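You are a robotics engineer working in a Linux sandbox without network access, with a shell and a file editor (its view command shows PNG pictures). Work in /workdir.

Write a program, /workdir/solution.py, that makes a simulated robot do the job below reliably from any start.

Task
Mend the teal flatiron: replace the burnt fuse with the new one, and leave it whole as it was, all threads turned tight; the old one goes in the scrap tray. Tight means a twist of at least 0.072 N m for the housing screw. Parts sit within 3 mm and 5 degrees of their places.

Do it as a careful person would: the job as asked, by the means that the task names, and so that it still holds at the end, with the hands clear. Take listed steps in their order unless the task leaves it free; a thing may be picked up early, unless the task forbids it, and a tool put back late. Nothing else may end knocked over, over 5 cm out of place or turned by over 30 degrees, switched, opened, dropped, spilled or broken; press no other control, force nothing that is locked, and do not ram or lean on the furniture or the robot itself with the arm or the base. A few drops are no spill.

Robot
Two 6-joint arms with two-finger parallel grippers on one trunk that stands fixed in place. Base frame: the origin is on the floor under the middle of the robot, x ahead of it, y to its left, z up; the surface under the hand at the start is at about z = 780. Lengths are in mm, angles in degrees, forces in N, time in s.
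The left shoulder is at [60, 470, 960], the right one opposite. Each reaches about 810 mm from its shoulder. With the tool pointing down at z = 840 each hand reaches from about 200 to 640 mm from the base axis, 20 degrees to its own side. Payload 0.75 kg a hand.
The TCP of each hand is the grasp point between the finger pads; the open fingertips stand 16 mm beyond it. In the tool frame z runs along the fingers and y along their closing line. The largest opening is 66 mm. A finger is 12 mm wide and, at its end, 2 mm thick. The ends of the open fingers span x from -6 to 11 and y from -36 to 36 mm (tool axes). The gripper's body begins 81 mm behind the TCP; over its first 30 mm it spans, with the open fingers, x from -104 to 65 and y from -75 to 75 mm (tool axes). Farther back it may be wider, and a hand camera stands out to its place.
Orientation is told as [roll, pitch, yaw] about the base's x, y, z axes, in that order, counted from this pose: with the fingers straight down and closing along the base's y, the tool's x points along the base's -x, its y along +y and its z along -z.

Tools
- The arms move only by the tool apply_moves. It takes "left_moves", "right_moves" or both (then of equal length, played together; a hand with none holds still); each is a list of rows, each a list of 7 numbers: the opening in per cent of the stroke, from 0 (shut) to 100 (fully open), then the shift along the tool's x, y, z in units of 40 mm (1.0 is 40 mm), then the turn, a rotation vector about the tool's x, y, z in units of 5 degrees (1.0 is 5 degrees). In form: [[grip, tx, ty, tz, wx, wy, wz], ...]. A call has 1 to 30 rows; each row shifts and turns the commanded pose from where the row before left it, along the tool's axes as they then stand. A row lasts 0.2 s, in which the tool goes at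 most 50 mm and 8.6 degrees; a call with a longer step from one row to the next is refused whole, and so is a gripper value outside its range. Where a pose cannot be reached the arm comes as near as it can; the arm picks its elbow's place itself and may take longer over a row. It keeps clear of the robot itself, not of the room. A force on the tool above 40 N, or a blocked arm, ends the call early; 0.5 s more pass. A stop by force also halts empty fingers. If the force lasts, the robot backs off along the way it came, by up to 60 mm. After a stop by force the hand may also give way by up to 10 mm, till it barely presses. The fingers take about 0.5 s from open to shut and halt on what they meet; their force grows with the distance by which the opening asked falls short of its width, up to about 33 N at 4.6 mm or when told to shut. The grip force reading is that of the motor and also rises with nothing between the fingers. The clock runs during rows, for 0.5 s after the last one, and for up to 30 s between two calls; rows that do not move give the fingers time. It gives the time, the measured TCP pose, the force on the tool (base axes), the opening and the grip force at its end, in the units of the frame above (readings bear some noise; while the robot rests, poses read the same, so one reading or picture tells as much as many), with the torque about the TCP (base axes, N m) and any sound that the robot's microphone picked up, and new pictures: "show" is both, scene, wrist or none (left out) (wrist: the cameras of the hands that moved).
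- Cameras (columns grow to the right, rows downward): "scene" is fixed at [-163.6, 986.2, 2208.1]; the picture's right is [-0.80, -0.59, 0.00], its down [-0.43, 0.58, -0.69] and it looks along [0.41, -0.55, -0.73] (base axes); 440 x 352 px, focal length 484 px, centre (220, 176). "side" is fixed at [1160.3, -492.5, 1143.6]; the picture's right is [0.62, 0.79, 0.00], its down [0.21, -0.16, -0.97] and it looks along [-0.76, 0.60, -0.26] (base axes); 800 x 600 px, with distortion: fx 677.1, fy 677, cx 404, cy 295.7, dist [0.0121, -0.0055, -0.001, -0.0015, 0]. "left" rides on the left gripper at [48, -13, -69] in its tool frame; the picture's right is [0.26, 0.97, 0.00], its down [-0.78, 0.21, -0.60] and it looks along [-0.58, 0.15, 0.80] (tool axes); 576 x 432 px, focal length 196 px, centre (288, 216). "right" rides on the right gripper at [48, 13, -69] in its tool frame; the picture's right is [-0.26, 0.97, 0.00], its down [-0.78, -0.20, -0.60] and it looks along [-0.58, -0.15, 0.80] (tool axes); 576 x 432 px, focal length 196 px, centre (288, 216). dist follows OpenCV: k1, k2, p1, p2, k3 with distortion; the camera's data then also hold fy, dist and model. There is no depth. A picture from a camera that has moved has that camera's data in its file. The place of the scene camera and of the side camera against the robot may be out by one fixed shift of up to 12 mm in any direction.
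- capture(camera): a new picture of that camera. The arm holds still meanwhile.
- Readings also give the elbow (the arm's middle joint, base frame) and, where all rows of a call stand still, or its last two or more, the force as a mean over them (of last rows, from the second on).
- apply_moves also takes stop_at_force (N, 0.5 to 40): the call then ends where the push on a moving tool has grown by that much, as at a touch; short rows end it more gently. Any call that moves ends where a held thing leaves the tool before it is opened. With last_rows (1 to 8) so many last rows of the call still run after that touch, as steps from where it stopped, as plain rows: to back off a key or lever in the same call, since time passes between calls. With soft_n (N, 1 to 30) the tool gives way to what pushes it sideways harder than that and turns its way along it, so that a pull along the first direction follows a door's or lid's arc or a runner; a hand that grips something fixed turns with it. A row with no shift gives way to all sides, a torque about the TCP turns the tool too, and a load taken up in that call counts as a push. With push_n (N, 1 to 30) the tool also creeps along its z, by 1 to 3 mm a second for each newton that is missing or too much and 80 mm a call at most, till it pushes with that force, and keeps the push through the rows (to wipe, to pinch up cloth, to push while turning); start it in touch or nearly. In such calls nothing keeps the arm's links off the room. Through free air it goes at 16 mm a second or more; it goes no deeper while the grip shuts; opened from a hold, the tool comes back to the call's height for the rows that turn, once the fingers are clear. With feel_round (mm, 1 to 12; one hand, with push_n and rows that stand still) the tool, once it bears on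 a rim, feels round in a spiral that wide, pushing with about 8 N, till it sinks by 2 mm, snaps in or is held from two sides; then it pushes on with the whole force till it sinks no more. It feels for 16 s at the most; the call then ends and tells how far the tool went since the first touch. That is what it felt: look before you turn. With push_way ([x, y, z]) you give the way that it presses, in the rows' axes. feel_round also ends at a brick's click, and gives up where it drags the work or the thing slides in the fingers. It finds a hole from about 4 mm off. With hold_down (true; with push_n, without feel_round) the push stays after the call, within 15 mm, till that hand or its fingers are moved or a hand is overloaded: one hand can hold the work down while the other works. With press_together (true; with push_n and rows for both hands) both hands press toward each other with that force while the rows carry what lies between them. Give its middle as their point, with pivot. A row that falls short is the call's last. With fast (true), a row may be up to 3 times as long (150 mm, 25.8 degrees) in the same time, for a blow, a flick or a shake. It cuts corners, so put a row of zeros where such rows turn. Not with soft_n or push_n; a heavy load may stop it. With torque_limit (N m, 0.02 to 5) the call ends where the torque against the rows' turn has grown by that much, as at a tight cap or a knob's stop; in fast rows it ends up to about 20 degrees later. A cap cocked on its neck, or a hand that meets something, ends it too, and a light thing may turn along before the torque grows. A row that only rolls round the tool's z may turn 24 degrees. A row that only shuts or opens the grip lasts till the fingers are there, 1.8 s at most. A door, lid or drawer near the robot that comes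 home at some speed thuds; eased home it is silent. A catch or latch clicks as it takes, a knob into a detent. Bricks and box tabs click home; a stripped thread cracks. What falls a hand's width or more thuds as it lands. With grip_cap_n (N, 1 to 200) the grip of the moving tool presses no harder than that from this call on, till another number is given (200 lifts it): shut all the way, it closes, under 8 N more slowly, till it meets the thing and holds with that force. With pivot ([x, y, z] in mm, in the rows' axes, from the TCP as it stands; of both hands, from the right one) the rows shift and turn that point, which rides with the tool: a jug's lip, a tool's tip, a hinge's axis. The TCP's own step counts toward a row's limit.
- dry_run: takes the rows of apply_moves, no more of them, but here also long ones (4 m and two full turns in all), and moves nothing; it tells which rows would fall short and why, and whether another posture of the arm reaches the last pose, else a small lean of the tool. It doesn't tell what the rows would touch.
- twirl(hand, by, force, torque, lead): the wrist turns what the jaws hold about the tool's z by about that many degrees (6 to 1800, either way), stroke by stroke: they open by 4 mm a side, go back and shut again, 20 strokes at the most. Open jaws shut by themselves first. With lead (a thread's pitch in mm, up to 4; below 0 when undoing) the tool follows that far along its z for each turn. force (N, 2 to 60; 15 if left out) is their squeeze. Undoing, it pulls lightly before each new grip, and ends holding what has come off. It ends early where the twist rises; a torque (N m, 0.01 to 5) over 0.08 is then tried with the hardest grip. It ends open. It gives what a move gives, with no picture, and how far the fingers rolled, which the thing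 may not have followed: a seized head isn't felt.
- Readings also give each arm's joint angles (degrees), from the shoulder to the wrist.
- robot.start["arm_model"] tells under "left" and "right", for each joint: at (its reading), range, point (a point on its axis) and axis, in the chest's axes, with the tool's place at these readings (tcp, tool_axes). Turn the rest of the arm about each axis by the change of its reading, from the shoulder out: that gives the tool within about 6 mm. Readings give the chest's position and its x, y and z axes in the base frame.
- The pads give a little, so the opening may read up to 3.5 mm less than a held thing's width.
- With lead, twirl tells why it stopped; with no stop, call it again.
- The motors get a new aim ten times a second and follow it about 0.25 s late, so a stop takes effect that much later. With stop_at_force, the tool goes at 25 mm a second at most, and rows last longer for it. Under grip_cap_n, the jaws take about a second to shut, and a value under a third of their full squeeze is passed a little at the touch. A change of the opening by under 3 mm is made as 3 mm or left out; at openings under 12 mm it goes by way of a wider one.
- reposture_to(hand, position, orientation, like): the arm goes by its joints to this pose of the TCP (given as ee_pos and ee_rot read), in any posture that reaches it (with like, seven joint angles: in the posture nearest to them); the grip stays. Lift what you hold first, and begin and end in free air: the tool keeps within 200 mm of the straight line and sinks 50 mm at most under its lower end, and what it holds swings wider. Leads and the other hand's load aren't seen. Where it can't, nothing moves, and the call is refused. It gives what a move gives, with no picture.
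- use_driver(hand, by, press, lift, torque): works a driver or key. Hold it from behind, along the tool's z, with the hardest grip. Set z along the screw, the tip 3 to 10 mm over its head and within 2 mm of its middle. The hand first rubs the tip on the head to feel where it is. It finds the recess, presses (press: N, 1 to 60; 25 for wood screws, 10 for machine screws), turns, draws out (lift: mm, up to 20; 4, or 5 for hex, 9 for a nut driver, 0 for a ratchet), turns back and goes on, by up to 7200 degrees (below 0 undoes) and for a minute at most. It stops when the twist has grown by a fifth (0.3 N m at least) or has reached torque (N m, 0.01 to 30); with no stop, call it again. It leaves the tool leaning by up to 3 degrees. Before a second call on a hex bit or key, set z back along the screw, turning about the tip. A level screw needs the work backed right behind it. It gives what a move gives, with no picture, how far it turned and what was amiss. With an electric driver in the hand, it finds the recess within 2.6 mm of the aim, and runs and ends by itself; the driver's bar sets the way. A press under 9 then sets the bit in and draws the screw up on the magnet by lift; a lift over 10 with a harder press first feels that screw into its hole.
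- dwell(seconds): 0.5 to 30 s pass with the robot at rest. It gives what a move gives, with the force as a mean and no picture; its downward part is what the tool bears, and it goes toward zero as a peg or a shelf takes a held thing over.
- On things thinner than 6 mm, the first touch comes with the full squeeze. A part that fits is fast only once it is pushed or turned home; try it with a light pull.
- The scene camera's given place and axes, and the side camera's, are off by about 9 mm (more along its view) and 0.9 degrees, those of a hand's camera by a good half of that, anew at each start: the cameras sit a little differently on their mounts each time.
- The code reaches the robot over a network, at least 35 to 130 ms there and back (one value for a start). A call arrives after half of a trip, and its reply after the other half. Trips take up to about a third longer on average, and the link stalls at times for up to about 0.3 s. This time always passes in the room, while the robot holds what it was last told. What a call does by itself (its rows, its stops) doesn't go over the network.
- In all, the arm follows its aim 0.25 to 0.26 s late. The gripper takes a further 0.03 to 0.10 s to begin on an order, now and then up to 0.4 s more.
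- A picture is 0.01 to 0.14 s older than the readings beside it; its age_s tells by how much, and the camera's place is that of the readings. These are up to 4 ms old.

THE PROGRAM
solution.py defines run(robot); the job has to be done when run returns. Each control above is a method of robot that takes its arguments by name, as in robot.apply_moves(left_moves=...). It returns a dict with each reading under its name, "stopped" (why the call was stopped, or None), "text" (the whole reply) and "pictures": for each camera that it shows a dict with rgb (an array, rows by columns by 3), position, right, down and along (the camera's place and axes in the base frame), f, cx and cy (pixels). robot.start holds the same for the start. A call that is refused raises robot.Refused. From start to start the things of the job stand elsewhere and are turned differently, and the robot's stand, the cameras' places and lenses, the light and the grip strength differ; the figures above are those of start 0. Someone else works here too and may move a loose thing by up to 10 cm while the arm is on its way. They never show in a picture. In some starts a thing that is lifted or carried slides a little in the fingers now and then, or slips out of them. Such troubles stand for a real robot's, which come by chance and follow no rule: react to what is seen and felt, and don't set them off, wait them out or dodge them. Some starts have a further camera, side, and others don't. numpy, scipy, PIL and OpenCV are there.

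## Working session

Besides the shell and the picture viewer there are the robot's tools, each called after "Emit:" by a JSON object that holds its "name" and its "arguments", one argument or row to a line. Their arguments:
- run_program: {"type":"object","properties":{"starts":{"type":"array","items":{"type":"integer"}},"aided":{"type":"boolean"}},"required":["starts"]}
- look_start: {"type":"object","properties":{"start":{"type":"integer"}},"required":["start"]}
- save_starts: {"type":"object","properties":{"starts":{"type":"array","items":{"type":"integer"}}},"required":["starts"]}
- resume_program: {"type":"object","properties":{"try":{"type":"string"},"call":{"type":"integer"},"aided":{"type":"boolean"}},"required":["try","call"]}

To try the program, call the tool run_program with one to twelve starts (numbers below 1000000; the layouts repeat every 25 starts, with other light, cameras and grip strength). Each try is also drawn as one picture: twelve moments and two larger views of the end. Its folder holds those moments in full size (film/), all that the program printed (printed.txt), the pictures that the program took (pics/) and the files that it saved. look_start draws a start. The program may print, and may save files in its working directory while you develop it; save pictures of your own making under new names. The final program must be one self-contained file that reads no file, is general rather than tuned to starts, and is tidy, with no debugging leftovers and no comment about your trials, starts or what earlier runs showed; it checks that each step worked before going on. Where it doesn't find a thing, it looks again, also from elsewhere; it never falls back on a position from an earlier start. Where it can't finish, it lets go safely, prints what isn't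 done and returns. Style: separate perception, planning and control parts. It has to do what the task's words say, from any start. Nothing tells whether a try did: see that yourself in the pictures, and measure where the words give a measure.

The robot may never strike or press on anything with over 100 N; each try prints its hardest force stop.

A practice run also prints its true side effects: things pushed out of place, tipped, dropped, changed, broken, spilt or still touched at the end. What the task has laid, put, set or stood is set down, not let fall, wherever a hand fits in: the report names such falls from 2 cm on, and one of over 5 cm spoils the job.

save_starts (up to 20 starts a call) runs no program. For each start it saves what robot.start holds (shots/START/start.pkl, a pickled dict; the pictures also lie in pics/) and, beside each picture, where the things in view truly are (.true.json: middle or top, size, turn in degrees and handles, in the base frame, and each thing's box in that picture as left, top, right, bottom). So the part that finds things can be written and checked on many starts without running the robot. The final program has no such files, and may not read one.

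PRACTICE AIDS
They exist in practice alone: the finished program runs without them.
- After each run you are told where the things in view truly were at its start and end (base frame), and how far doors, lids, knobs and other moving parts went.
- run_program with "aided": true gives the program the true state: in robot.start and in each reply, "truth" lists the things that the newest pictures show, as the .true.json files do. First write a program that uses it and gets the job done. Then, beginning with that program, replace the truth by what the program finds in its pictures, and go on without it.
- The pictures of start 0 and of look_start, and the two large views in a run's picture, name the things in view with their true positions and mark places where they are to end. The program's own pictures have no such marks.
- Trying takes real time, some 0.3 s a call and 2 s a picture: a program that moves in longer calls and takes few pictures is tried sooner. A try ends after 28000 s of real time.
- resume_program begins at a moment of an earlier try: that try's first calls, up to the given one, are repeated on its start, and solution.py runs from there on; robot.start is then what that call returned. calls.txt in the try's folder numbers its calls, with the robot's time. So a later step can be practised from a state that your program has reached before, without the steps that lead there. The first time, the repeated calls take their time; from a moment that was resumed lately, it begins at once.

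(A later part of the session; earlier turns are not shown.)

```bash
cd /workdir && cat src/c_vision.py
```

```text
EDGE_TRUST = 0.5
UNSEEN = 0.12


def tone(rgb):
    return np.log(np.asarray(rgb, np.float32) + 10)


def likeness(tones, wanted):
    """How well colours agree, from 0 to 1. Light and shade count less than hue."""
    gap = tones - wanted
    level = gap.mean(-1)
    allowed = 0.07 + 0.3 * np.linalg.norm(wanted - wanted.mean(-1, keepdims=True), axis=-1)
    hue = np.sum((gap - level[..., None]) ** 2, axis=-1) / allowed ** 2
    return 1 / (1 + hue + (level / 0.45) ** 2)


class Thing:
    """Shapes that move as one, and where they are."""

    def __init__(self, shapes, pose, name=""):
        self.shapes, self.pose, self.name = list(shapes), pose, name
        self.askew = False

    @property
    def solids(self):
        return [solid for shape in self.shapes for solid in shape.solids]

    @property
    def corners(self):
        return np.vstack([shape.corners for shape in self.shapes])

    @property
    def middle(self):
        corners = self.corners
        return (corners.min(0) + corners.max(0)) / 2

    @property
    def foot(self):
        """The height, in its own frame, of what it stands on."""
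        return self.shapes[0].corners[:, 2].min()

    @property
    def place(self):
        return apply(self.pose, self.middle)

    @property
    def size(self):
        return np.linalg.norm(np.ptp(self.corners, axis=0))

    @property
    def fewest_edges(self):
        """How many edge points have to be in view to tell it from something else."""
        return 0.4 * self.size

    @property
    def headings(self):
        """The turns at which to try it in a search: half a circle if both its ends look alike."""
        return range(0, 180 if self.shapes[0] in (NEW_FUSE, BURNT_FUSE, TRAY) else 360, 12)

    def at(self, pose):
        return Thing(self.shapes, pose)


def fingers_of(tool, gap):
    return [Thing([FINGER], tool @ np.diag([1.0, side, 1.0, 1.0]) @ frame((0, gap / 2, 0))) for side in (1, -1)]


def cast(origin, rays, things):
    """Follows unit rays to what they hit first: its distance, its colour, the light on it, the thing's index."""
    count = len(rays)
    depth, colour, light, owner = np.full(count, np.inf), np.zeros((count, 3)), np.ones(count), np.full(count, -1)
    for index, thing in enumerate(things):
        eye, ways = apply(inverse(thing.pose), origin), rays @ thing.pose[:3, :3]
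        for solid in thing.solids:
            toward = solid.middle - eye
            near = np.flatnonzero(toward @ toward - (ways @ toward) ** 2 < solid.radius ** 2)
            slope = ways[near] @ solid.planes[:, :3].T
            reach = -(solid.planes[:, :3] @ eye + solid.planes[:, 3]) / np.where(slope == 0, 1e-12, slope)
            entries = np.where(slope < 0, reach, -np.inf)
            entry = entries.max(1)
            hit = (entry > 0) & (entry < np.where(slope >= 0, reach, np.inf).min(1)) & (entry < depth[near])
            near = near[hit]
            depth[near], colour[near], owner[near] = entry[hit], solid.colour, index
            light[near] = 0.7 + 0.3 * solid.planes[entries[hit].argmax(1), :3] @ thing.pose[2, :3]
    return depth, colour, light, owner


class View:
    """What a hand's camera sees at given joint readings and opening."""

    def __init__(self, picture, calibration, q, gap):
        self.rgb = picture["rgb"]
        self.f, self.centre = picture["f"], np.array([picture["cx"], picture["cy"]])
        self.size = np.array(self.rgb.shape[1::-1])
        self.calibration, self.q, self.gap = calibration, q, gap
        self.refresh()

    def refresh(self):
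        self.camera, self.tool = self.calibration.camera(self.q), self.calibration.tool(self.q)
        self.eye = self.camera[:3, 3]
        self.fingers = fingers_of(self.tool, self.gap)

    def project(self, points, camera=None):
        camera = self.camera if camera is None else camera
        local = (points - camera[:3, 3]) @ camera[:3, :3]
        return local[..., :2] / np.maximum(local[..., 2:], 1e-3) * self.f + self.centre

    def rays(self, pixels):
        return unit(np.c_[(pixels - self.centre) / self.f, np.ones(len(pixels))]) @ self.camera[:3, :3].T

    def inside(self, pixels, margin=4):
        return ((pixels > margin) & (pixels < self.size - margin)).all(-1)

    def colours(self, pixels):
        grid = (pixels - 0.5).astype(np.float32).reshape(len(pixels), -1, 2)
        found = cv2.remap(self.rgb, grid, None, cv2.INTER_LINEAR, borderMode=cv2.BORDER_REPLICATE)
        return found.reshape(*pixels.shape[:-1], 3)

    def pixel_grid(self, step):
        return np.mgrid[step / 2:self.size[0]:step, step / 2:self.size[1]:step].reshape(2, -1).T

    def develop(self, gains):
        """Smooths the grain and applies colour gains."""
        self.rgb = cv2.GaussianBlur(self.rgb.astype(np.float32), (0, 0), 0.6) * np.float32(gains)

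    def balance(self, board, others):
        """Takes the camera's colour cast and exposure out, going by the bare board. Returns the gains."""
        pixels = self.pixel_grid(10)
        bare = cast(self.eye, self.rays(pixels), [board] + others + self.fingers)[3] == 0
        if bare.sum() >= 25:
            gains = np.array(WOOD) / np.maximum(np.median(self.colours(pixels[bare]), axis=0), 1)
            if np.ptp(np.log(gains)) < 0.45 and abs(np.log(gains.mean())) < 0.8:
                self.rgb = self.rgb * np.float32(gains)
                return gains
        return np.ones(3)


class Outline:
    """The edge points of a thing that a view should show, and where it does show them."""

    def __init__(self, view, thing, others):
        self.view = view
        eye = np.r_[apply(inverse(thing.pose), view.eye), 1]
        facing = np.vstack([shape.sides @ eye for shape in thing.shapes]) > 0
        sharp = np.concatenate([shape.sharp for shape in thing.shapes])
        crisp = np.concatenate([shape.crisp for shape in thing.shapes])
        index = np.flatnonzero(crisp & ((facing[:, 0] != facing[:, 1]) | (facing.all(1) & sharp)))
        points = np.vstack([shape.points for shape in thing.shapes])[index]
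        tangents = np.vstack([shape.tangents for shape in thing.shapes])[index]
        places = apply(thing.pose, points)
        pixels = view.project(places)
        along = view.project(apply(thing.pose, points + 0.1 * tangents)) - pixels
        normals = unit(along)[:, ::-1] * (1, -1)
        distance = np.linalg.norm(places - view.eye, axis=1)
        keep = np.flatnonzero(view.inside(pixels) & (np.linalg.norm(along, axis=1) * distance > 0.03 * view.f))
        scene = [thing] + others
        keep = keep[cast(view.eye, view.rays(pixels[keep]), scene)[0] > distance[keep] - 0.8]
        keep = keep[np.unique(np.c_[pixels[keep] // 3, np.abs(normals[keep, 0]) > 0.7], axis=0, return_index=True)[1]]
        probes = (pixels[keep, None] + normals[keep, None] * np.array([[-1.5], [1.5], [-4], [4]])).reshape(-1, 2)
        depth, colour, light, owner = cast(view.eye, view.rays(probes), scene)
        hidden = ((owner > 0) & (depth < np.repeat(distance[keep], 4) - 3)).reshape(-1, 4).any(1)
        known, wanted = (owner >= 0).reshape(-1, 4), tone(colour * light[:, None]).reshape(-1, 4, 3)
        clear = ~hidden & (np.linalg.norm(wanted[:, 0] - wanted[:, 1], axis=1) > 0.15)
        keep, known, wanted = keep[clear], known[clear], wanted[clear]
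        self.points, self.normals, self.pixels = points[keep], normals[keep], pixels[keep]
        self.known, self.wanted = known[:, :2], wanted[:, :2]
        crowded = (np.linalg.norm(wanted[:, :2] - wanted[:, 2:], axis=2) > 0.5).any(1)
        self.worth = np.where(crowded, 0.35, 1.0)
        self.weights = np.zeros(len(keep))

    def search(self, reach):
        """Looks across each edge, so many pixels either way, for a step between the colours that belong there."""
        if not len(self.points):
            return self
        steps = np.arange(-reach - 3, reach + 4)
        line = self.pixels[:, None] + self.normals[:, None] * steps[:, None]
        along = self.normals[:, None, ::-1] * (1, -1)
        profile = sum(self.view.colours(line + along * k) for k in (-1, 0, 1)) / 3
        slope = np.linalg.norm(profile[:, 2:] - profile[:, :-2], axis=2)[:, 1:-1]
        before, at, after = slope[:, :-2], slope[:, 1:-1], slope[:, 2:]
        tones = tone(profile)
        sides = tones[:, 1:-5], tones[:, 5:-1]
        change = sides[1] - sides[0]
        strength = np.linalg.norm(change, axis=2)
        score = np.minimum(strength / 0.25, 1) * (strength > 0.06) * (at >= before) * (at > after)
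        for k in (0, 1):
            fits = likeness(sides[k], self.wanted[:, None, k])
            score *= np.where(self.known[:, k, None], 0.2 + 0.8 * fits, 0.7) ** 0.7
        agreement = np.sum(unit(change) * unit(self.wanted[:, 1] - self.wanted[:, 0])[:, None], axis=2)
        score *= np.where(self.known.all(1)[:, None], np.clip(0.55 + 0.6 * agreement, 0.15, 1), 1)
        best = np.arange(len(score)), (score * np.sqrt(at) * np.exp(-(steps[3:-3] / (reach + 1)) ** 2)).argmax(1)
        fine = 0.5 * (after[best] - before[best]) / np.maximum(2 * at[best] - before[best] - after[best], 1e-3)
        self.pixels = self.pixels + self.normals * (steps[3:-3][best[1]] + np.clip(fine, -0.5, 0.5))[:, None]
        self.weights = np.minimum(score[best] / 0.35, 1) * self.worth
        return self

    def misses(self, pose, camera=None):
        """Pixels by which the edges found lie off those of the thing at a pose."""
        return np.sum((self.view.project(apply(pose, self.points), camera) - self.pixels) * self.normals, axis=1)

    def doubt(self, thing, spread):
        """How unsure the thing's pose would remain if all these edges were found."""
        covariance = robust_fit(lambda change: self.misses(moved(thing.pose, thing.middle, change)),
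                                self.worth, np.zeros(6), np.array(spread, float), 1, rounds=1)[1]
        return np.sqrt(np.diag(covariance))


def robust_fit(misses, weights, values, spread, scale, rounds=3):
    """Values, expected within their spread of zero, that make most of the misses small; and their covariance."""
    now = misses(values)
    jacobian = np.column_stack([(misses(values + step) - now) / 0.01 for step in np.diag(spread) * 0.01])
    for _ in range(rounds):
        trust = weights / (1 + (now / scale) ** 2) ** 2 * EDGE_TRUST
        system = jacobian.T @ (jacobian * trust[:, None]) + np.eye(len(values))
        values = values - spread * np.linalg.solve(system, jacobian.T @ (now * trust) + values / spread)
        now = misses(values)
    return values, np.linalg.inv(system) * np.outer(spread, spread)


def moved(pose, pivot, change):
    """A pose after a shift and a turn about a pivot, all in its own axes."""
    return pose @ frame(pivot + change[:3], turn(change[3:])) @ frame(-pivot)


class Sighting:
    """A thing's pose as fitted to its edges in some views, and how well they bear it out."""

    def __init__(self, views, thing, others, spread, reaches=(8, 5, 3, 2), pivot=None):
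        pivot = thing.middle if pivot is None else pivot
        change, self.pose = np.zeros(6), thing.pose
        for reach in reaches:
            self.outlines = [Outline(view, thing.at(self.pose), others + view.fingers).search(reach) for view in views]
            weights = np.concatenate([outline.weights for outline in self.outlines])
            change, covariance = robust_fit(lambda c: self.misses(moved(thing.pose, pivot, c)), weights, change,
                                            np.array(spread, float), 0.6 * reach)
            self.pose = moved(thing.pose, pivot, change)
        self.count = len(weights)
        worth = sum(outline.worth.sum() for outline in self.outlines)
        self.quality = float(np.sum(weights * (np.abs(self.misses(self.pose)) < 1.2)) / (worth + 4))
        self.doubt = np.sqrt(np.diag(covariance))

    @property
    def borne_out(self):
        return self.quality > 0.5 or self.quality > 0.38 and self.count > 200

    def misses(self, pose):
        return np.concatenate([outline.misses(pose) for outline in self.outlines])


def patches(eye, thing, board):
    """Spots on a thing and on the board round it, as seen from a point, and their colours."""
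    middle, radius = thing.place, thing.size * 0.6
    across = np.linalg.svd((middle - eye)[None])[2][1:]
    rays = unit(middle - eye + np.mgrid[-1:1:26j, -1:1:26j].reshape(2, -1).T @ across * radius)
    depth, colour, _, owner = cast(eye, rays, [thing])
    own = owner == 0
    round_it = ndimage.binary_dilation(own.reshape(26, 26), iterations=2).ravel() & ~own & (rays[:, 2] < -0.1)
    depth[round_it], colour[round_it] = (board.pose[2, 3] - eye[2]) / rays[round_it, 2], WOOD
    used = own | round_it
    return eye + rays[used] * depth[used, None], colour[used]


def candidates(views, thing, board, screens, radius, turns, count=4):
    """The poses within a radius and a set of turns at which a thing's colours fit the views best."""
    size, middle = thing.size, thing.place
    step = np.clip(size / 20, 3, 10)
    axis = np.arange(-(radius // step), radius // step + 1) * step
    shifts = np.stack(np.meshgrid(axis, axis, [0], indexing="ij"), -1).reshape(-1, 3)
    poses = [frame(middle, turn([0, 0, angle])) @ frame(-middle) @ thing.pose for angle in turns]
    scores = np.zeros((len(poses), len(shifts)))
    for view in views:
        covered = cast(view.eye, view.rays(view.pixel_grid(4)), screens + view.fingers)[3] >= 0
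        shown = np.kron(~covered.reshape(view.size // 4).T, np.ones((4, 4), bool))
        tones = tone(view.rgb)
        fits = {colour: likeness(tones, tone(np.array(colour) * 0.9)) ** 2
                for colour in {solid.colour for solid in thing.solids} | {WOOD}}
        maps = {colour: np.float32(np.where(shown, fit / (sum(fits.values()) + 0.06), UNSEEN))
                for colour, fit in fits.items()}
        moves = np.float32(shifts @ view.camera[:3, :3])[:, None]
        for score, pose in zip(scores, poses):
            places, colours = patches(view.eye, thing.at(pose), board)
            kinds, kind, counts = np.unique(colours, axis=0, return_inverse=True, return_counts=True)
            for index, colour in enumerate(map(tuple, kinds)):
                local = np.float32(apply(inverse(view.camera), places[kind.ravel() == index])) + moves
                pixels = local[..., :2] / np.maximum(local[..., 2:], 1) * np.float32(view.f) + np.float32(view.centre)
                found = np.concatenate([cv2.remap(maps[colour], part, None, cv2.INTER_NEAREST, borderValue=UNSEEN)
                                        for part in np.array_split(pixels, len(pixels) // 30000 + 1)])
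                score += np.log(found.mean(1) + 0.02) * np.sqrt(counts[index]) / np.sqrt(counts).sum()
    scores = np.exp(scores / len(views))
    found = []
    for _ in range(count):
        k, i = np.unravel_index(scores.argmax(), scores.shape)
        if scores[k, i] > 1.5 * UNSEEN:
            found.append((scores[k, i], shifted(poses[k], shifts[i])))
        scores[np.ix_(np.abs(wrap(np.array(turns) - turns[k])) < 35,
                      np.linalg.norm(shifts - shifts[i], axis=1) < size / 4)] = -1
    return found


def upright_axes(view, place):
    """Two axes, to the side and up, of the upright plane at a place that faces a view."""
    return np.array([unit(np.cross(UP, place - view.eye)), UP])


def find_head(view, housing, place, axes, reach=10.0):
    """How far from a place, along two axes, a screw's head shows as a disc against the teal housing; or None."""
    step = 0.3
    line = np.arange(-reach - 6, reach + 6, step)
    shifts = np.stack(np.meshgrid(line, line, indexing="ij"), -1)
    places = place + shifts @ axes
    tones = tone(view.colours(view.project(places)))
    teal = np.clip((tones[..., 1:].mean(-1) - tones[..., 0]) / 0.4, 0, 1)
    behind = cast(view.eye, unit(places.reshape(-1, 3) - view.eye), [housing] + view.fingers)[1]
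    shown = np.float32(ndimage.binary_erosion((behind == TEAL).all(1).reshape(teal.shape), iterations=3))
    radius = np.hypot(*np.mgrid[-20:21, -20:21]) * step

    def mean(zone, if_hidden):
        kernel = np.float32(zone / zone.sum())
        return (cv2.filter2D(teal * shown, -1, kernel) + 0.03 * if_hidden) / (cv2.filter2D(shown, -1, kernel) + 0.03)

    contrast = (mean((radius > 4.1) & (radius < 5.9), 0) - mean(radius < 3.9, 1))[20:-20, 20:-20]
    best = np.unravel_index(contrast.argmax(), contrast.shape)
    return shifts[20:-20, 20:-20][best] if contrast[best] > 0.3 else None


def find_knob(view, housing):
    """How high the needle's wide red knob stands over the housing's deck, as seen from the side; or None."""
    step = 0.5
    place = apply(housing.pose, (NEEDLE_X, 0, DECK))
    place += KNOB_RADIUS * unit((view.eye - place) * (1, 1, 0))
    shifts = np.stack(np.meshgrid(np.arange(-20, 20, step), np.arange(-8, 40, step)), -1)
    tones = tone(view.colours(view.project(place + shifts @ upright_axes(view, place))))
    red = tones[..., 0] - tones[..., 1:].mean(-1) > 0.45
    runs, count = ndimage.label(red.sum(1) * step > 14)
    return shifts[runs == np.bincount(runs)[1:].argmax() + 1][0, 0, 1] if count else None


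def calibrate(calibration, outlines, finger_outlines, things, spreads, scale):
    """Fits an arm's calibration, and the poses of some things, to edges found in its views.

    outlines holds one list of Outlines for each thing; finger_outlines holds (Outline, which finger).
    """
    count = len(calibration.SPREAD)
    views = {id(outline.view): outline.view for group in outlines for outline in group}

    def poses(values):
        return [moved(thing.pose, thing.middle, change) for thing, change in zip(things, values[count:].reshape(-1, 6))]

    def misses(values):
        cameras = {key: calibration.camera(view.q, values[:count]) for key, view in views.items()}
        mount = calibration.camera_in_tool(values[:count])
        return np.concatenate(
            [outline.misses(pose, cameras[id(outline.view)])
             for group, pose in zip(outlines, poses(values)) for outline in group]
            + [outline.misses(fingers_of(np.eye(4), outline.view.gap)[k].pose, mount) for outline, k in finger_outlines])

    weights = np.concatenate([outline.weights * 0.3 for group in outlines for outline in group]
                             + [outline.weights * 0.3 for outline, _ in finger_outlines])
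    values = robust_fit(misses, weights, np.r_[calibration.values, np.zeros(6 * len(things))],
                        np.r_[calibration.SPREAD, np.ravel(spreads)], scale)[0]
    calibration.values = values[:count]
    for thing, pose in zip(things, poses(values)):
        thing.pose = pose
    for view in views.values():
        view.refresh()


class BoardMap:
    """Which cells of the job board were last seen bare."""

    CELL = 5.0

    def __init__(self, board):
        self.board = board
        low, high = board.corners.min(0), board.corners.max(0)
        grid = np.mgrid[low[0] + 2:high[0]:self.CELL, low[1] + 2:high[1]:self.CELL, 0:1]
        self.cells = np.moveaxis(grid, 0, -1)[:, :, 0]
        self.bare = np.zeros(self.cells.shape[:2], bool)
        self.steepness = np.zeros(self.bare.shape)

    def update(self, view, things):
        """Takes in a view, except where one from more straight above has told already, or a thing's shade lies."""
        places = apply(self.board.pose, self.cells)
        rays = unit(places - view.eye)
        seen = view.inside(view.project(places)) & (np.linalg.norm(places - view.eye, axis=2) < 620)
        seen[seen] = cast(view.eye, rays[seen], things + view.fingers)[3] < 0
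        steepness = -rays[..., 2]
        seen = ndimage.binary_erosion(seen, iterations=2, border_value=1)
        seen &= steepness > np.clip(self.steepness, 0.4, 0.8)
        for thing in things:
            seen &= ~(self.bare & self.covered(thing, 0.12 * thing.size + 5))
        spots = places[:, :, None] + box((-2, 0, 2), (-2, 0, 2), (0,))
        gap = tone(view.colours(view.project(spots))) - tone(WOOD)
        levels = gap.mean(-1)
        level, hue = levels.mean(-1), np.linalg.norm((gap - levels[..., None]).mean(-2), axis=-1)
        bare = (hue < 0.085) & (level > -0.8) & (level < 0.2) & ((hue < 0.05) | (np.ptp(levels, axis=-1) < 0.2))
        self.bare[seen], self.steepness[seen] = bare[seen], steepness[seen]
        blots = ndimage.label(~self.bare, np.ones((3, 3)))[0]
        self.bare |= np.bincount(blots.ravel())[blots] < 6
        self.bare = np.pad(self.bare[2:-2, 2:-2], 2, mode="edge")

    def covered(self, thing, margin):
        """The cells under a thing, and those within a margin of it."""
        corners = apply(inverse(self.board.pose) @ thing.pose, thing.corners)[:, :2]
        sides = ConvexHull(corners).equations
        return (self.cells[..., :2] @ sides[:, :2].T + sides[:, 2]).max(-1) < margin


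class Bench:
    """What is known of the things at the bench, kept up to date from views."""

    LYING = (4, 4, 1.0, 0.4, 0.4, 3)
    CLOSE = (2, 2, 1.0, 0.4, 0.4, 1.5)
    UNSURE = (8, 8, 10, 4, 4, 6)
    FALLEN = (10, 10, 12, 12, 9, 10)
    BESIDE = (2, 1.5, 2.5, 0.25, 0.7, 0.4)
    FAR = (22, 16, 12, 10, 8, 6, 5, 4, 3, 2)

    def __init__(self, iron):
        self.iron = iron
        self.board = Thing([BOARD], iron.pose)
        self.map = BoardMap(self.board)
        self.loose, self.hands = [], []

    def others(self, *left_out):
        return [thing for thing in [self.iron] + self.loose + self.hands if thing not in left_out]

    def laid(self, thing, place, yaw, on=None):
        """The pose of a thing that stands on the board, or at a height, with its middle over a place."""
        height = self.board.pose[2, 3] if on is None else on
        return frame((place[0], place[1], height), turn([0, 0, yaw])) @ frame(-np.r_[thing.middle[:2], thing.foot])

    def ground(self, thing):
        """The height of what a thing stands on: the board, or the floor of the tray."""
        in_tray = any(TRAY in other.shapes and np.linalg.norm(other.place - thing.place) < 40
                      for other in self.others(thing))
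        return self.board.pose[2, 3] + TRAY_FLOOR * in_tray

    def sighting(self, thing, views, spread, pose=None, **options):
        return Sighting(views, thing if pose is None else thing.at(pose), self.others(thing) + [self.board],
                        spread, **options)

    def confirm(self, thing, views, spread=LYING):
        """Corrects a thing's pose if the views show it about where it was."""
        level = self.laid(thing, thing.place, heading(thing.pose), self.ground(thing))
        seen = self.sighting(thing, views, spread, thing.pose if thing.askew else level)
        if not seen.borne_out:
            return False
        thing.pose = seen.pose
        return True

    def seek(self, thing, views, radius, turns=range(0, 360, 12), spread=LYING, reaches=(8, 5, 3, 2)):
        """Searches the views for a thing that may have been shifted and turned."""
        best, best_pose = 0, None
        for score, pose in candidates(views, thing, self.board, [], radius, turns):
            pose = self.sighting(thing, views, np.multiply(spread, (2, 2, 1.5, 1.2, 1.2, 2.5)), pose,
                                 reaches=reaches).pose
            seen = self.sighting(thing, views, spread, pose, reaches=(4, 2, 2))
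            if seen.quality > 0.55 and seen.count >= thing.fewest_edges and seen.quality + score > best:
                best, best_pose = seen.quality + score, seen.pose
        if best_pose is not None:
            thing.pose = best_pose
        return best_pose is not None

    def seen_beside(self, thing, view):
        """A thing as the free hand's view from the side shows it, or None."""
        seen = self.sighting(thing, [view], self.BESIDE, reaches=(6, 4, 3, 2, 2))
        return thing.at(seen.pose) if seen.quality > 0.45 and seen.count > 40 else None

    def screw_lift(self, housing, view, x):
        """How high the held housing is over its seat at a screw, and by how much the screw's head stands higher
        than if its tip were in the post. None if a view from the side does not tell.
        """
        housing, iron = self.seen_beside(housing, view), self.seen_beside(self.iron, view)
        if housing and iron:
            height = apply(inverse(iron.pose) @ housing.pose, (x, 0, DECK))[2] - DECK
            place = apply(housing.pose, (x, 0, DECK + HEAD_MIDDLE + max(FREE_SCREW - height, 0)))
            shift = find_head(view, housing, place, upright_axes(view, place), 7.0)
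            if shift is not None:
                return height, max(shift[1], abs(shift[0]) - 1.5)
        return None

    def seek_fallen(self, thing, views, seats):
        """Searches the views for a thing that has dropped: into a seat, on the board, or askew on something."""
        def fitted(pose, views, reaches):
            pose = self.sighting(thing, views, self.FALLEN, pose, reaches=reaches).pose
            return self.sighting(thing, views, self.FALLEN, pose, reaches=(3, 2))

        def merit(seen):
            return seen.quality * seen.count / (seen.count + thing.fewest_edges)

        if not views:
            return False
        turns = range(-60, 61, 12) if thing.size > 100 else thing.headings
        guesses = list(seats)
        for height in (0, 18, 36, POST_TOP):
            level = self.laid(thing, thing.place, heading(thing.pose), self.board.pose[2, 3] + height)
            guesses += [pose for _, pose in candidates(views, thing.at(level), self.board, [], 110, turns, 2)]
        best = max((fitted(pose, views, (12, 9, 6, 4)) for pose in guesses), key=merit)
        for angle in (12, 25, 25):
            if best.quality < 0.65:
                tilts = [(0, 0, 0, side * angle * x, side * angle * y, 0) for side in (1, -1) for x, y in ((1, 0), (0, 0.6))]
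                best = max([best] + [fitted(moved(best.pose, thing.middle, np.array(tilt)), views, (12, 9, 6, 4))
                                     for tilt in tilts], key=merit)
        if not best.borne_out or best.count < thing.fewest_edges:
            return False
        thing.pose = best.pose
        for height in (self.ground(thing), self.board.pose[2, 3] + thing.foot):
            level = self.sighting(thing, views, self.LYING, self.laid(thing, thing.place, heading(best.pose), height))
            if level.quality > 0.85 * best.quality:
                best = level
                break
        thing.pose = best.pose
        gap = offset(best.pose, self.laid(thing, thing.place, heading(best.pose), self.ground(thing)))
        thing.askew = bool(abs(gap[2]) > 3 or np.linalg.norm(gap[3:5]) > 2.5 + 100 / thing.size)
        return True
```

```bash
cd /workdir && cat src/d_plan.py
```

```text
PAD_X, TIP_Z = 3.4, 16.7
TIP_CORNERS = box((-1.5, 8.4), (0,), (TIP_Z,))
FARTHEST = 596.0

# Where the pads go on a part: the point between them, how far past the TCP that lies, the headings that the
# tool's x may take, the width read when it is held, the opening to come with, how low the fingertips may go
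# and whether it serves to push the part home.
Hold = namedtuple("Hold", "touch depth headings width opening floor firm", defaults=[0.0, True])
# A narrow on a part's way in: how high over its seat the part meets it, with which point, how far to go
# through it at first and how widely to feel round for it.
Gate = namedtuple("Gate", "height point through play", defaults=[3.0, 0.75])
Grip = namedtuple("Grip", "arm pose hold lean rotation helper", defaults=[None])
Move = namedtuple("Move", "grip pose")
Stance = namedtuple("Stance", "arm end lean toward swing")


class Part(Thing):
    """A part of the iron, and how it is handled.

    way_out: the shifts by which it leaves its seat. snap: the push that takes it home. turns: the turns at
    which it fits. anchors: spots at which the other hand may hold the iron down while the part is pulled out.
    latched: it counts as free only once its catch was heard to let go.
    """

    def __init__(self, name, shapes, holds, way_out, gates, snap=0, turns=(0,), anchors=(), latched=False):
        super().__init__(shapes, np.eye(4), name)
        self.holds, self.way_out = holds, np.array(way_out, float)
        self.gates, self.snap, self.turns, self.anchors, self.latched = gates, snap, turns, anchors, latched

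    def seats(self, iron_pose):
        return [moved(iron_pose, self.middle, np.array([0, 0, 0, 0, 0, angle])) for angle in self.turns]


def iron_parts():
    fuse_holds = [Hold((FUSE_X, 0, 20.5), 13, (0, 180), 35.0, 48, 18.0),
                  Hold((FUSE_X, 0, 20.5), 13, (90, -90), 11.5, 27, 18.0, firm=False)]
    fuse_gates = [Gate(3, (FUSE_X, 0, FLOOR))]
    handle = [(x, 0, HANDLE_TOP) for x in (-65, -45, -25, -5)]
    heel_x, between_screws = np.mean(HEEL_FACES), np.mean(list(SCREWS.values()))
    parts = [
        Part("heel rest", [HEEL], [Hold((heel_x, 0, 96), 2, (90, -90), 13.5, 27)],
             [(0, 0, 25), (-12, 0, 40), (-20, 0, 66)], [Gate(20, (heel_x, 0, 19))], snap=21, anchors=handle),
        Part("housing", [HOUSING], [Hold((-17, 0, 123), 0, (0, 180), 29.5, 46)], [(0, 0, 54)],
             [Gate(41, (NEEDLE_X, 0, 16)), Gate(8, (between_screws, 0, 50), 0.7, 0.45)]),
        Part("tank", [TANK], [Hold((-18, side * 32, 51.5), 10.5, (0, 180), 32.5, 45) for side in (1, -1)],
             [(0, 0, 40)], [Gate(15, (-18, 0, SKIRT_TOP))]),
        Part("skirt", [SKIRT], [Hold((-18, 0, 38.5), 10.5, (0, 180), 27.3, 42)], [(0, 0, 62)],
             [Gate(32, (between_screws, 0, 26))]),
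        Part("burnt fuse", [BURNT_FUSE], fuse_holds, [(0, 0, 30)], fuse_gates, turns=(0, 180), latched=True),
        Part("new fuse", [NEW_FUSE], fuse_holds, [(0, 0, 30)], fuse_gates, snap=17, turns=(0, 180)),
        Part("needle", [NEEDLE], [Hold((NEEDLE_X, 0, 74), 10, (0, 30, -30), 21.5, 36)], [(0, 0, 25)], [], snap=16,
             anchors=handle)]
    return {part.name: part for part in parts}


def aimed(point, distance, lean, toward, roll=0.0):
    """The tool pointing at a point from a distance; it leans toward a heading, which its x takes too."""
    rotation = turn([0, 0, toward + 180]) @ TOOL_DOWN @ turn([0, -lean, 0]) @ turn([0, 0, roll])
    return frame(point, rotation) @ frame((0, 0, -distance))


def touching(tool, point):
    """The tool, turned as it is, with the lowest corner of its shut fingertips on a point."""
    tips = apply(tool, TIP_CORNERS)
    return shifted(tool, point - tips[tips[:, 2].argmin()])


def hand_of(tool, gap):
    return fingers_of(tool, gap) + [Thing([PALM], tool)]


def clearance(movers, obstacles, enough=40.0):
    """The least distance between two sets of things, below zero where they overlap."""
    least = enough
    for mover, obstacle in itertools.product(movers, obstacles):
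        for one, other in ((mover, obstacle), (obstacle, mover)):
            points = apply(inverse(other.pose) @ one.pose, np.vstack([shape.skin for shape in one.shapes]))
            for shape in other.shapes:
                close = points[((points > shape.low - enough) & (points < shape.high + enough)).all(1)]
                for solid in shape.solids if len(close) else ():
                    least = min(least, (close @ solid.planes[:, :3].T + solid.planes[:, 3]).max(1).min())
    return least


def reachable(arm, pose, farthest=FARTHEST):
    if not 230 < arm.calibration.stretch(pose) <= farthest:
        return False
    q = arm.calibration.joints(pose)
    return bool((q > arm.chain.low + 7).all() and (q < arm.chain.high - 7).all() and q[4] > 12)


def within_reach(arm, pose):
    """A pose drawn toward the shoulder as far as the arm needs."""
    inward = unit((arm.chain.shoulder - pose[:3, 3]) * (1, 1, 0))
    for _ in range(100):
        if arm.calibration.stretch(pose) <= FARTHEST:
            break
        pose = shifted(pose, 4 * inward)
    return pose


def bearing(arm, point):
    """The heading from a point to the arm's shoulder."""
    way = arm.chain.shoulder - point
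    return np.degrees(np.arctan2(way[1], way[0]))


def rest_pose(arm):
    return aimed(arm.chain.shoulder * (1, 1.05, 1) + (250, 0, 120), 0, 0, 180)


def stance_pose(stance, iron_pose, roll=0.0, rise=0.0, ahead=0.7):
    """The tool with its fingertips on the deck, round a screw's head that stands out by some rise.

    The head lies only a little ahead of the axis of the roll, or the strokes would drag the iron. The tool
    leans so that the corner of the fingertips at that axis is the low one.
    """
    tool = aimed((0, 0, 0), 0, stance.lean, stance.toward, 180)
    lowest = apply(tool, TIP_CORNERS)[:, 2].min()
    head = apply(tool, (ahead, 0, (lowest + 1.9 + rise - ahead * tool[2, 0]) / tool[2, 2]))
    shift = SCREWS[stance.end] - head[0], -head[1], DECK - lowest
    return iron_pose @ shifted(tool, shift) @ frame(rotation=turn([0, 0, roll]))


def cradle_pose(stance, iron_pose, roll, opening):
    """The tool with its open fingertips on the deck, and the middle of its pads over a screw's hole."""
    tool = aimed((0, 0, 0), 0, stance.lean, stance.toward, 180 + roll)
    lowest = apply(tool, TIP_CORNERS)[:, 2].min() - abs(tool[2, 1]) * opening / 2
    head = apply(tool, (PAD_X, 0, (lowest + 7 - PAD_X * tool[2, 0]) / tool[2, 2]))
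    return iron_pose @ shifted(tool, (SCREWS[stance.end] - head[0], -head[1], DECK - lowest))


class Planner:
    """Chooses arms, grips, places and ways from what is known of the bench."""

    LEANS = (0, 8, 14, 20, 26, 32, -10, -20, 38, 45)
    LIFT = np.array([[0.0, 0.0, 50.0]])

    def __init__(self, bench, arms):
        self.bench, self.arms = bench, arms

    def obstacles(self, *left_out):
        return self.bench.others(*left_out) + [Thing([BACKDROP], self.bench.board.pose)]

    def overhead(self, *left_out):
        """What a travelling hand keeps clear of."""
        return self.obstacles(*left_out) + [Thing([ODDS_AND_ENDS], self.bench.board.pose), Thing([TRUNK], np.eye(4))]

    def nearest_first(self, point):
        return sorted(self.arms, key=lambda arm: np.linalg.norm(point - arm.chain.shoulder))

    # Ways and viewpoints

    def route(self, arm, goal, held=None, grip_pose=None):
        """Joint angles along a clear way to a pose, or None."""
        obstacles, start = self.overhead(held), arm.pose
        obstacles += [Thing([OTHER_HAND], other.pose) for other in self.arms if other is not arm]

        def room(q):
            tool = arm.calibration.tool(q)
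            load = [held.at(tool @ inverse(grip_pose))] if held else []
            free = clearance(hand_of(tool, max(arm.gap, arm.opening)) + load, obstacles, 22 + arm.doubt)
            return free - arm.doubt, tool[:3, 3]

        def straight(a, b):
            count = int(np.linalg.norm(offset(a, b)) / 22) + 1
            return [arm.calibration.joints(blend(a, b, (k + 1) / count)) for k in range(count)]

        def swung(a, b):
            first, last = arm.calibration.joints(a), arm.calibration.joints(b)
            count = int(max(np.abs(last - first).max() / 7, np.abs(last - first)[:3].max() / 3)) + 1
            return list(np.linspace(first, last, count + 1)[1:])

        ends = [room(arm.q), room(arm.calibration.joints(goal))]
        levels = [0, *(max(start[2, 3], goal[2, 3]) + np.array([0, 25, 50, 80, 120, 170]))]
        demands = (0.15, 20, 1.5), (0, 20, 1.5), (0, 5, 1.5), (0, 3, 4)
        for (widening, most, slack), back, inward, level in itertools.product(demands, (0, 40), (0, 60, 130), levels):
            clear = start @ frame((0, 0, -back))
            over = [within_reach(arm, raised(pose, max(level - pose[2, 3], 0))) for pose in (clear, goal)]
            middle = arm.calibration.tool(np.mean([arm.calibration.joints(pose) for pose in over], axis=0))
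            middle = shifted(middle, inward * unit((arm.chain.shoulder - middle[:3, 3]) * (1, 1, 0)))
            path = straight(start, clear) if back else []
            path += straight(clear, over[0]) + swung(over[0], middle) + swung(middle, over[1]) + straight(over[1], goal)
            if all(free >= min([most] + [end - slack + widening * np.linalg.norm(place - at) for end, at in ends])
                   for free, place in map(room, path)):
                return path
        return None

    def overview(self, arm, point, distances=(240, 180, 300), turned=0):
        """A pose from which the arm's camera sees the surroundings of a point, or None."""
        for lean, distance in itertools.product((0, 15, 30, 45), distances):
            pose = aimed(point, distance, lean, bearing(arm, point) + turned)
            if reachable(arm, pose, 585) and clearance(hand_of(pose, 66), self.overhead()) > 30:
                return pose
        return None

    def shown(self, arm, thing, pose, opening):
        """The outline of a thing as the arm's camera would see it from a pose."""
        view = View(arm.picture, arm.calibration, arm.calibration.joints(pose), opening)
        return Outline(view, thing, self.bench.others(thing) + [self.bench.board] + view.fingers)

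    def close_ups(self, thing, at_work, nearest=0):
        """Arms and poses for a close look at a thing, those that show most of it first."""
        options = []
        for arm, turned in itertools.product(self.arms, (0, 70, -70)):
            pose = self.overview(arm, thing.place, (max(70 + thing.size / 2, nearest), 170, 240), turned)
            if pose is not None:
                worth = self.shown(arm, thing, pose, arm.STROKE).worth.sum()
                options.append((worth * (1.5 if arm in at_work else 1), arm, pose))
        return [option[1:] for option in sorted(options, key=lambda option: -option[0])]

    def lookouts(self, wanted, radius, at_work):
        """Overviews, each the one that shows most of the board's cells that are still wanted, with its aim."""
        board, options = self.bench.board, []
        places = apply(board.pose, self.bench.map.cells[::4, ::4].reshape(-1, 3))
        for x, y, turned, arm in itertools.product(range(-330, 331, 110), (-150, -50, 50), (0, 70, -70), self.arms):
            point = apply(board.pose, (x, y, 0))
            pose = self.overview(arm, point, turned=turned)
            if pose is not None:
                view = View(arm.picture, arm.calibration, arm.calibration.joints(pose), arm.STROKE)
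                rays = unit(places - view.eye)
                shown = view.inside(view.project(places), 25) & (np.abs(places - point) < radius - 15).all(1)
                shown &= cast(view.eye, rays, self.bench.others() + view.fingers)[3] < 0
                options.append((arm, pose, point, shown * rays[:, 2] ** 2))
        weights = wanted(places)
        while options:
            gains = [shown @ weights * (1.5 if arm in at_work else 1) for arm, _, _, shown in options]
            arm, pose, point, shown = options.pop(int(np.argmax(gains)))
            weights = weights * (1 - 0.95 * np.sqrt(shown))
            yield arm, pose, point

    def vantage(self, arm, thing, tool, opening):
        """Of some poses over a working pose, the one whose picture will tell a thing's place best."""
        best = None
        for rise in (45, 80, 120, 170):
            pose = within_reach(arm, raised(tool, rise))
            if reachable(arm, pose) and clearance(hand_of(pose, opening), self.obstacles()) > 4:
                outline = self.shown(arm, thing, pose, opening)
                doubt = outline.doubt(thing, Bench.LYING)
                cost = doubt[0] + doubt[1] + np.radians(doubt[5]) * thing.size / 3 + 0.002 * rise
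                cost += len(outline.points) < thing.fewest_edges
                if best is None or cost < best[0]:
                    best = cost, pose

    def side_view(self, arm, housing, grip, x):
        """A pose from which an arm sees a spot on the deck of the housing that the other one holds, or None."""
        point, mount = apply(housing.pose, (x, 0, DECK + 3)), arm.calibration.camera_in_tool()[:3, 3]
        facing = bearing(arm, point)
        abreast = facing + wrap(heading(housing.pose) + 90 - facing, 180)
        rises = (-40, 0, 45)
        busy = [Thing([OTHER_HAND], raised(grip.arm.pose, rise)) for rise in rises]
        things = self.overhead() + [housing.at(raised(housing.pose, rise)) for rise in rises]
        screens = [Thing([HANDLE] + [NEEDLE] * (x != NEEDLE_X), housing.pose)] + hand_of(grip.arm.pose, grip.hold.width)
        options = itertools.product((140, 165, 195, 230, 280, 350), range(-60, 61, 10))
        for distance, aside in sorted(options, key=lambda option: option[0] + 1.5 * abs(option[1])):
            eye = aimed(point, distance, 65, abreast + aside)[:3, 3]
            spots = point + np.outer((-10, 0, 10), unit(np.cross(UP, eye - point)))
            if (cast(eye, unit(spots - eye), screens)[0] < distance).any():
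                continue
            for turned, lean in itertools.product((0, 20, 38), (45, 35, 57)):
                toward = abreast + aside + np.clip(wrap(facing - abreast - aside), -turned, turned)
                pose = aimed(eye, 0, lean, toward) @ frame(-mount)
                hand = hand_of(pose, arm.STROKE)
                if (reachable(arm, pose, 585) and (cast(eye, unit(spots - eye), hand[:2])[3] < 0).all()
                        and clearance(hand, busy, 15) > 12 and clearance(hand, things, 30) > 25
                        and len(self.shown(arm, self.bench.iron, pose, arm.STROKE).points) > 60):
                    return pose
        return None

    def calibration_poses(self, arm, count):
        """Views of the iron that between them tell the most of the arm's errors, in a short round."""
        calibration, options = arm.calibration, []
        steps = np.diag(calibration.SPREAD) * 0.01
        for x, distance, lean, aside, roll in itertools.product((-70, 50), (150, 240), (0, 20, 38), (-50, 0, 50),
                                                                (-85, 0, 85)):
            point = apply(self.bench.iron.pose, (x, 0, 55))
            pose = aimed(point, distance, lean, bearing(arm, point) + aside, roll)
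            if reachable(arm, pose, 585) and clearance(hand_of(pose, 66), self.overhead(), 45) >= 45:
                q = calibration.joints(pose)
                change = [offset(calibration.camera(q), calibration.camera(q, calibration.values + s)) for s in steps]
                options.append((pose, q, np.transpose(change) / 0.01 / np.array([[1.0]] * 3 + [[0.3]] * 3)))
        covariance, chosen = np.eye(len(steps)), []
        while options and len(chosen) < count:
            gains = [np.linalg.slogdet(np.eye(6) + change @ covariance @ change.T)[1] for _, _, change in options]
            chosen.append(options.pop(int(np.argmax(gains))))
            covariance = np.linalg.inv(np.linalg.inv(covariance) + chosen[-1][2].T @ chosen[-1][2])
        poses, q = [], arm.q
        while chosen:
            pose, q, _ = chosen.pop(int(np.argmin([np.abs(option[1] - q).max() for option in chosen])))
            poses.append(pose)
        return poses

    # Grips

    def can_hold(self, grip, part, pose, way, obstacles):
        """Whether the arm can hold a part by a grip where it lies, and along the shifts of a way."""
        tool = pose @ grip.pose
        if not all(reachable(grip.arm, shifted(tool, shift)) for shift in list(way[::-1]) + [np.zeros(3)]):
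            return False
        *fingers, palm = hand_of(tool, grip.hold.opening)
        return (clearance(fingers, obstacles, 5) > -1 and clearance([palm], obstacles + [part.at(pose)], 10) > 5
                and self.over_board(tool))

    def over_board(self, tool):
        """Whether the hand's body stays above whatever may lie on the board."""
        return apply(tool, PALM.corners)[:, 2].min() > self.bench.board.pose[2, 3] + 30

    def way_out(self, part):
        return part.way_out @ self.bench.iron.pose[:3, :3].T

    def way_up(self, part):
        """The shifts by which a part is lifted from where it is now."""
        if part not in self.bench.loose:
            return self.way_out(part)
        lowest = apply(part.pose, part.corners)[:, 2].min() - self.bench.board.pose[2, 3]
        return np.array([UP * max(POST_TOP + 10 - lowest, 30)]) if part.askew else self.LIFT

    def grips(self, part, pose, way, obstacles):
        """The grips that serve for a part at a pose, the most upright first."""
        arms = self.nearest_first(apply(pose, part.middle))
        for hold, lean, arm in itertools.product(part.holds, self.LEANS, arms):
            for toward in hold.headings:
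                tool = aimed(hold.touch, hold.depth, lean, toward) @ frame((-PAD_X, 0, 0))
                tool = raised(tool, max(hold.floor - apply(tool, TIP_CORNERS)[:, 2].min(), 0))
                grip = Grip(arm, tool, hold, lean, tool[:3, :3])
                if self.can_hold(grip, part, pose, way, obstacles):
                    yield grip

    def without(self, part):
        """The obstacles to handling a part: all but itself and what sits on it in the iron."""
        iron, shapes = self.bench.iron, self.bench.iron.shapes
        below = shapes[:shapes.index(part.shapes[0])] if part.shapes[0] in shapes else shapes
        return [Thing(below, iron.pose)] + self.obstacles(iron, part)

    def first_grips(self, part):
        """The grips by which a part can be taken from where it is now."""
        pose = (part if part in self.bench.loose else self.bench.iron).pose
        return sorted(self.grips(part, pose, self.way_up(part), self.without(part)), key=self.awkwardness)

    def awkwardness(self, grip):
        return self.LEANS.index(grip.lean) + 2.5 * (not grip.hold.firm)

    def steadying_poses(self, part, arm):
        """Poses in which an arm can hold the iron down next to a part, the best first."""
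        options, obstacles = [], self.without(part)
        for spot, lean, aside, roll in itertools.product(part.anchors, (25, 38, 50, 62), (0, 35, -35), (0, 90, -90, 180)):
            point = apply(self.bench.iron.pose, spot)
            tool = touching(aimed(point, 0, lean, bearing(arm, point) + aside, roll), point)
            if (reachable(arm, tool, 588) and reachable(arm, raised(tool, 45)) and self.over_board(tool)
                    and clearance(hand_of(raised(tool, 8), 0), obstacles, 10) > 7
                    and clearance([Thing([PALM], tool)], obstacles, 20) > 15):
                options.append((lean + 0.2 * abs(aside) + 0.05 * abs(roll) + 0.5 * abs(spot[0] - part.middle[0]), tool))
        return [tool for _, tool in sorted(options, key=lambda option: option[0])]

    def steadied_first(self, part, grips):
        """Those grips first that leave room for the other hand to hold the iron down, each with its pose for that."""
        poses, rest = {}, []
        for grip in grips:
            helper = next(arm for arm in self.arms if arm is not grip.arm)
            if helper not in poses:
                poses[helper] = [] if part in self.bench.loose else self.steadying_poses(part, helper)
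            busy = [Thing([PALM], shifted(self.bench.iron.pose @ grip.pose, shift))
                    for shift in [(0, 0, 0), (0, 0, 80), self.way_out(part)[-1]]]
            busy += fingers_of(self.bench.iron.pose @ grip.pose, grip.hold.opening)
            tool = next((tool for tool in poses[helper]
                         if all(clearance([Thing([OTHER_HAND], tool)], [thing], 12) > 10 for thing in busy)), None)
            if tool is None:
                rest.append(grip)
            else:
                yield grip._replace(helper=(helper, inverse(self.bench.iron.pose) @ tool))
        yield from rest

    def can_stand(self, arm, poses, opening):
        iron = self.bench.iron
        obstacles = self.obstacles(iron) + [Thing([HANDLE, NEEDLE], iron.pose)]
        return all(reachable(arm, raised(pose, 15)) and clearance(hand_of(pose, opening), obstacles, 10) > 4.3
                   for pose in poses)

    def stances(self, end, arms, swings):
        for arm, lean, swing, aside in itertools.product(arms, range(16, 45, 2), swings, range(-50, 51, 10)):
            yield Stance(arm, end, lean, aside + 180 * (end == "rear"), min(swing, 30 - 0.4 * lean))

    def strain(self, stance):
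        """A cost for stretching the arm, which then shakes."""
        return 0.02 * max(stance.arm.calibration.stretch(stance_pose(stance, self.bench.iron.pose)) - 540, 0) ** 2

    def turning_stance(self, end):
        """How to stand over a screw to turn it: upright, in line with the iron and with a wide swing; or None."""
        def cost(stance):
            return stance.lean - 0.9 * stance.swing + 0.05 * abs(wrap(2 * stance.toward)) + self.strain(stance)

        for stance in sorted(self.stances(end, self.arms, (22.5, 18, 14)), key=cost):
            poses = [stance_pose(stance, self.bench.iron.pose, side * stance.swing) for side in (1, -1, 0)]
            if self.can_stand(stance.arm, poses, 14):
                return stance
        return None

    def cradle(self, start, shifts, opening):
        """A pose at a screw from which to lead its head through some shifts, closing across its lean; or None."""
        axis, options = unit(shifts[0] + 8 * UP), []
        for stance in self.stances(start.end, [start.arm], (0,)):
            cost = stance.lean + self.strain(stance)
            for roll in (0, 22, -22, 45, -45):
                pose = cradle_pose(stance, self.bench.iron.pose, roll, opening)
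                options.append((cost + 0.2 * abs(roll) + 120 * abs(pose[:3, 1] @ axis), pose))
        for _, pose in sorted(options, key=lambda option: option[0]):
            if self.can_stand(start.arm, [shifted(pose, shift) for shift in shifts], opening):
                return pose
        return None

    # Places

    def spots(self, part, taken, margin=11):
        """Poses at which a part can stand on the bare board, the snuggest first."""
        chart = self.bench.map
        free = chart.bare.copy()
        for thing in taken:
            free &= ~chart.covered(thing, 3)
        centre = np.array(free.shape) // 2
        origin = apply(self.bench.board.pose, chart.cells[tuple(centre)])
        found, overhang = [], max(0.2 * (part.size - 225), -15)
        for yaw in heading(self.bench.board.pose) + np.arange(0, 360, 30):
            thing = part.at(self.bench.laid(part, origin, yaw))

            def count(cells, width, beyond):
                stamp = chart.covered(thing, width).astype(np.float32)
                padded = np.pad(cells.astype(np.float32), np.c_[centre, free.shape - centre - 1], constant_values=beyond)
                return cv2.matchTemplate(padded, stamp, cv2.TM_CCORR)

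            fits = (count(~free, margin, 0) < 0.5) & (count(free & False, -overhang, 1) < 0.5)
            room = count(free, 50, 0)
            found += [(room[i, j], yaw, apply(self.bench.board.pose, chart.cells[i, j]))
                      for i, j in 2 * np.argwhere(fits[::2, ::2])]
        return [self.bench.laid(part, place, yaw) for _, yaw, place in sorted(found, key=lambda spot: spot[0])]

    def parking(self, parts, later=()):
        """A grip and a spot for the first of some parts, such that the others find room too; or None."""
        jobs = [(part, list(itertools.islice(self.steadied_first(part, self.first_grips(part)), 8))) for part in parts]
        hands = [thing for part in list(parts) + list(later) for grip in self.first_grips(part)[:1]
                 for thing in hand_of((part if part in self.bench.loose else self.bench.iron).pose @ grip.pose, 50)]
        order = sorted(range(len(jobs)), key=lambda k: -jobs[k][0].size)

        def arrange(moves, parked, used, margin, budget):
            if len(moves) == len(jobs):
                return moves
            part, grips = jobs[order[len(moves)]]
            spots = self.spots(part, self.bench.others(part) + parked, margin)
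            obstacles = self.obstacles(part) + parked
            for grip in grips:
                tried = []
                for pose in spots:
                    if (len(tried) < 4 and all(np.linalg.norm(offset(pose, other)) > 45 for other in tried)
                            and self.can_hold(grip, part, pose, self.LIFT, obstacles)
                            and clearance(used, [part.at(pose)], 20) > 12):
                        if next(budget, None) is None:
                            return None
                        tried.append(pose)
                        plan = arrange(moves + [Move(grip, pose)], parked + [part.at(pose)],
                                       used + hand_of(pose @ grip.pose, 50), margin, budget)
                        if plan:
                            return plan
            return None

        for margin, tries in ((16, 40), (11, 80), (7, 120)):
            plan = arrange([], [], hands, margin, iter(range(tries)))
            if plan:
                return plan[order.index(0)]
        return self.parking(parts[:-1], later) if len(parts) > 1 else None

    def carry(self, part, goals, way):
        """The move that takes a part to one of some goals, or else to where another grip can take it on."""
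        def serves(grip):
            return grip.hold.firm or not part.snap

        obstacles, grips = self.without(part), self.first_grips(part)
        for grip, goal in itertools.product(filter(serves, grips), goals):
            if self.can_hold(grip, part, goal, way, obstacles):
                return Move(grip, goal), True
        onward = sorted((grip for goal in goals[::max(len(goals) // 4, 1)]
                         for grip in self.grips(part, goal, way, obstacles) if serves(grip)), key=self.awkwardness)
        obstacles = self.obstacles(part)
        for margin, most in ((22, 2), (22, 6), (12, 6), (10, 40)):
            for pose in self.spots(part, self.bench.others(part), margin)[::-1]:
                if any(self.can_hold(grip, part, pose, self.LIFT, obstacles) for grip in onward[:most]):
                    for grip in grips[:most]:
                        if self.can_hold(grip, part, pose, self.LIFT, obstacles):
                            return Move(grip, pose), False
        return None, False
```

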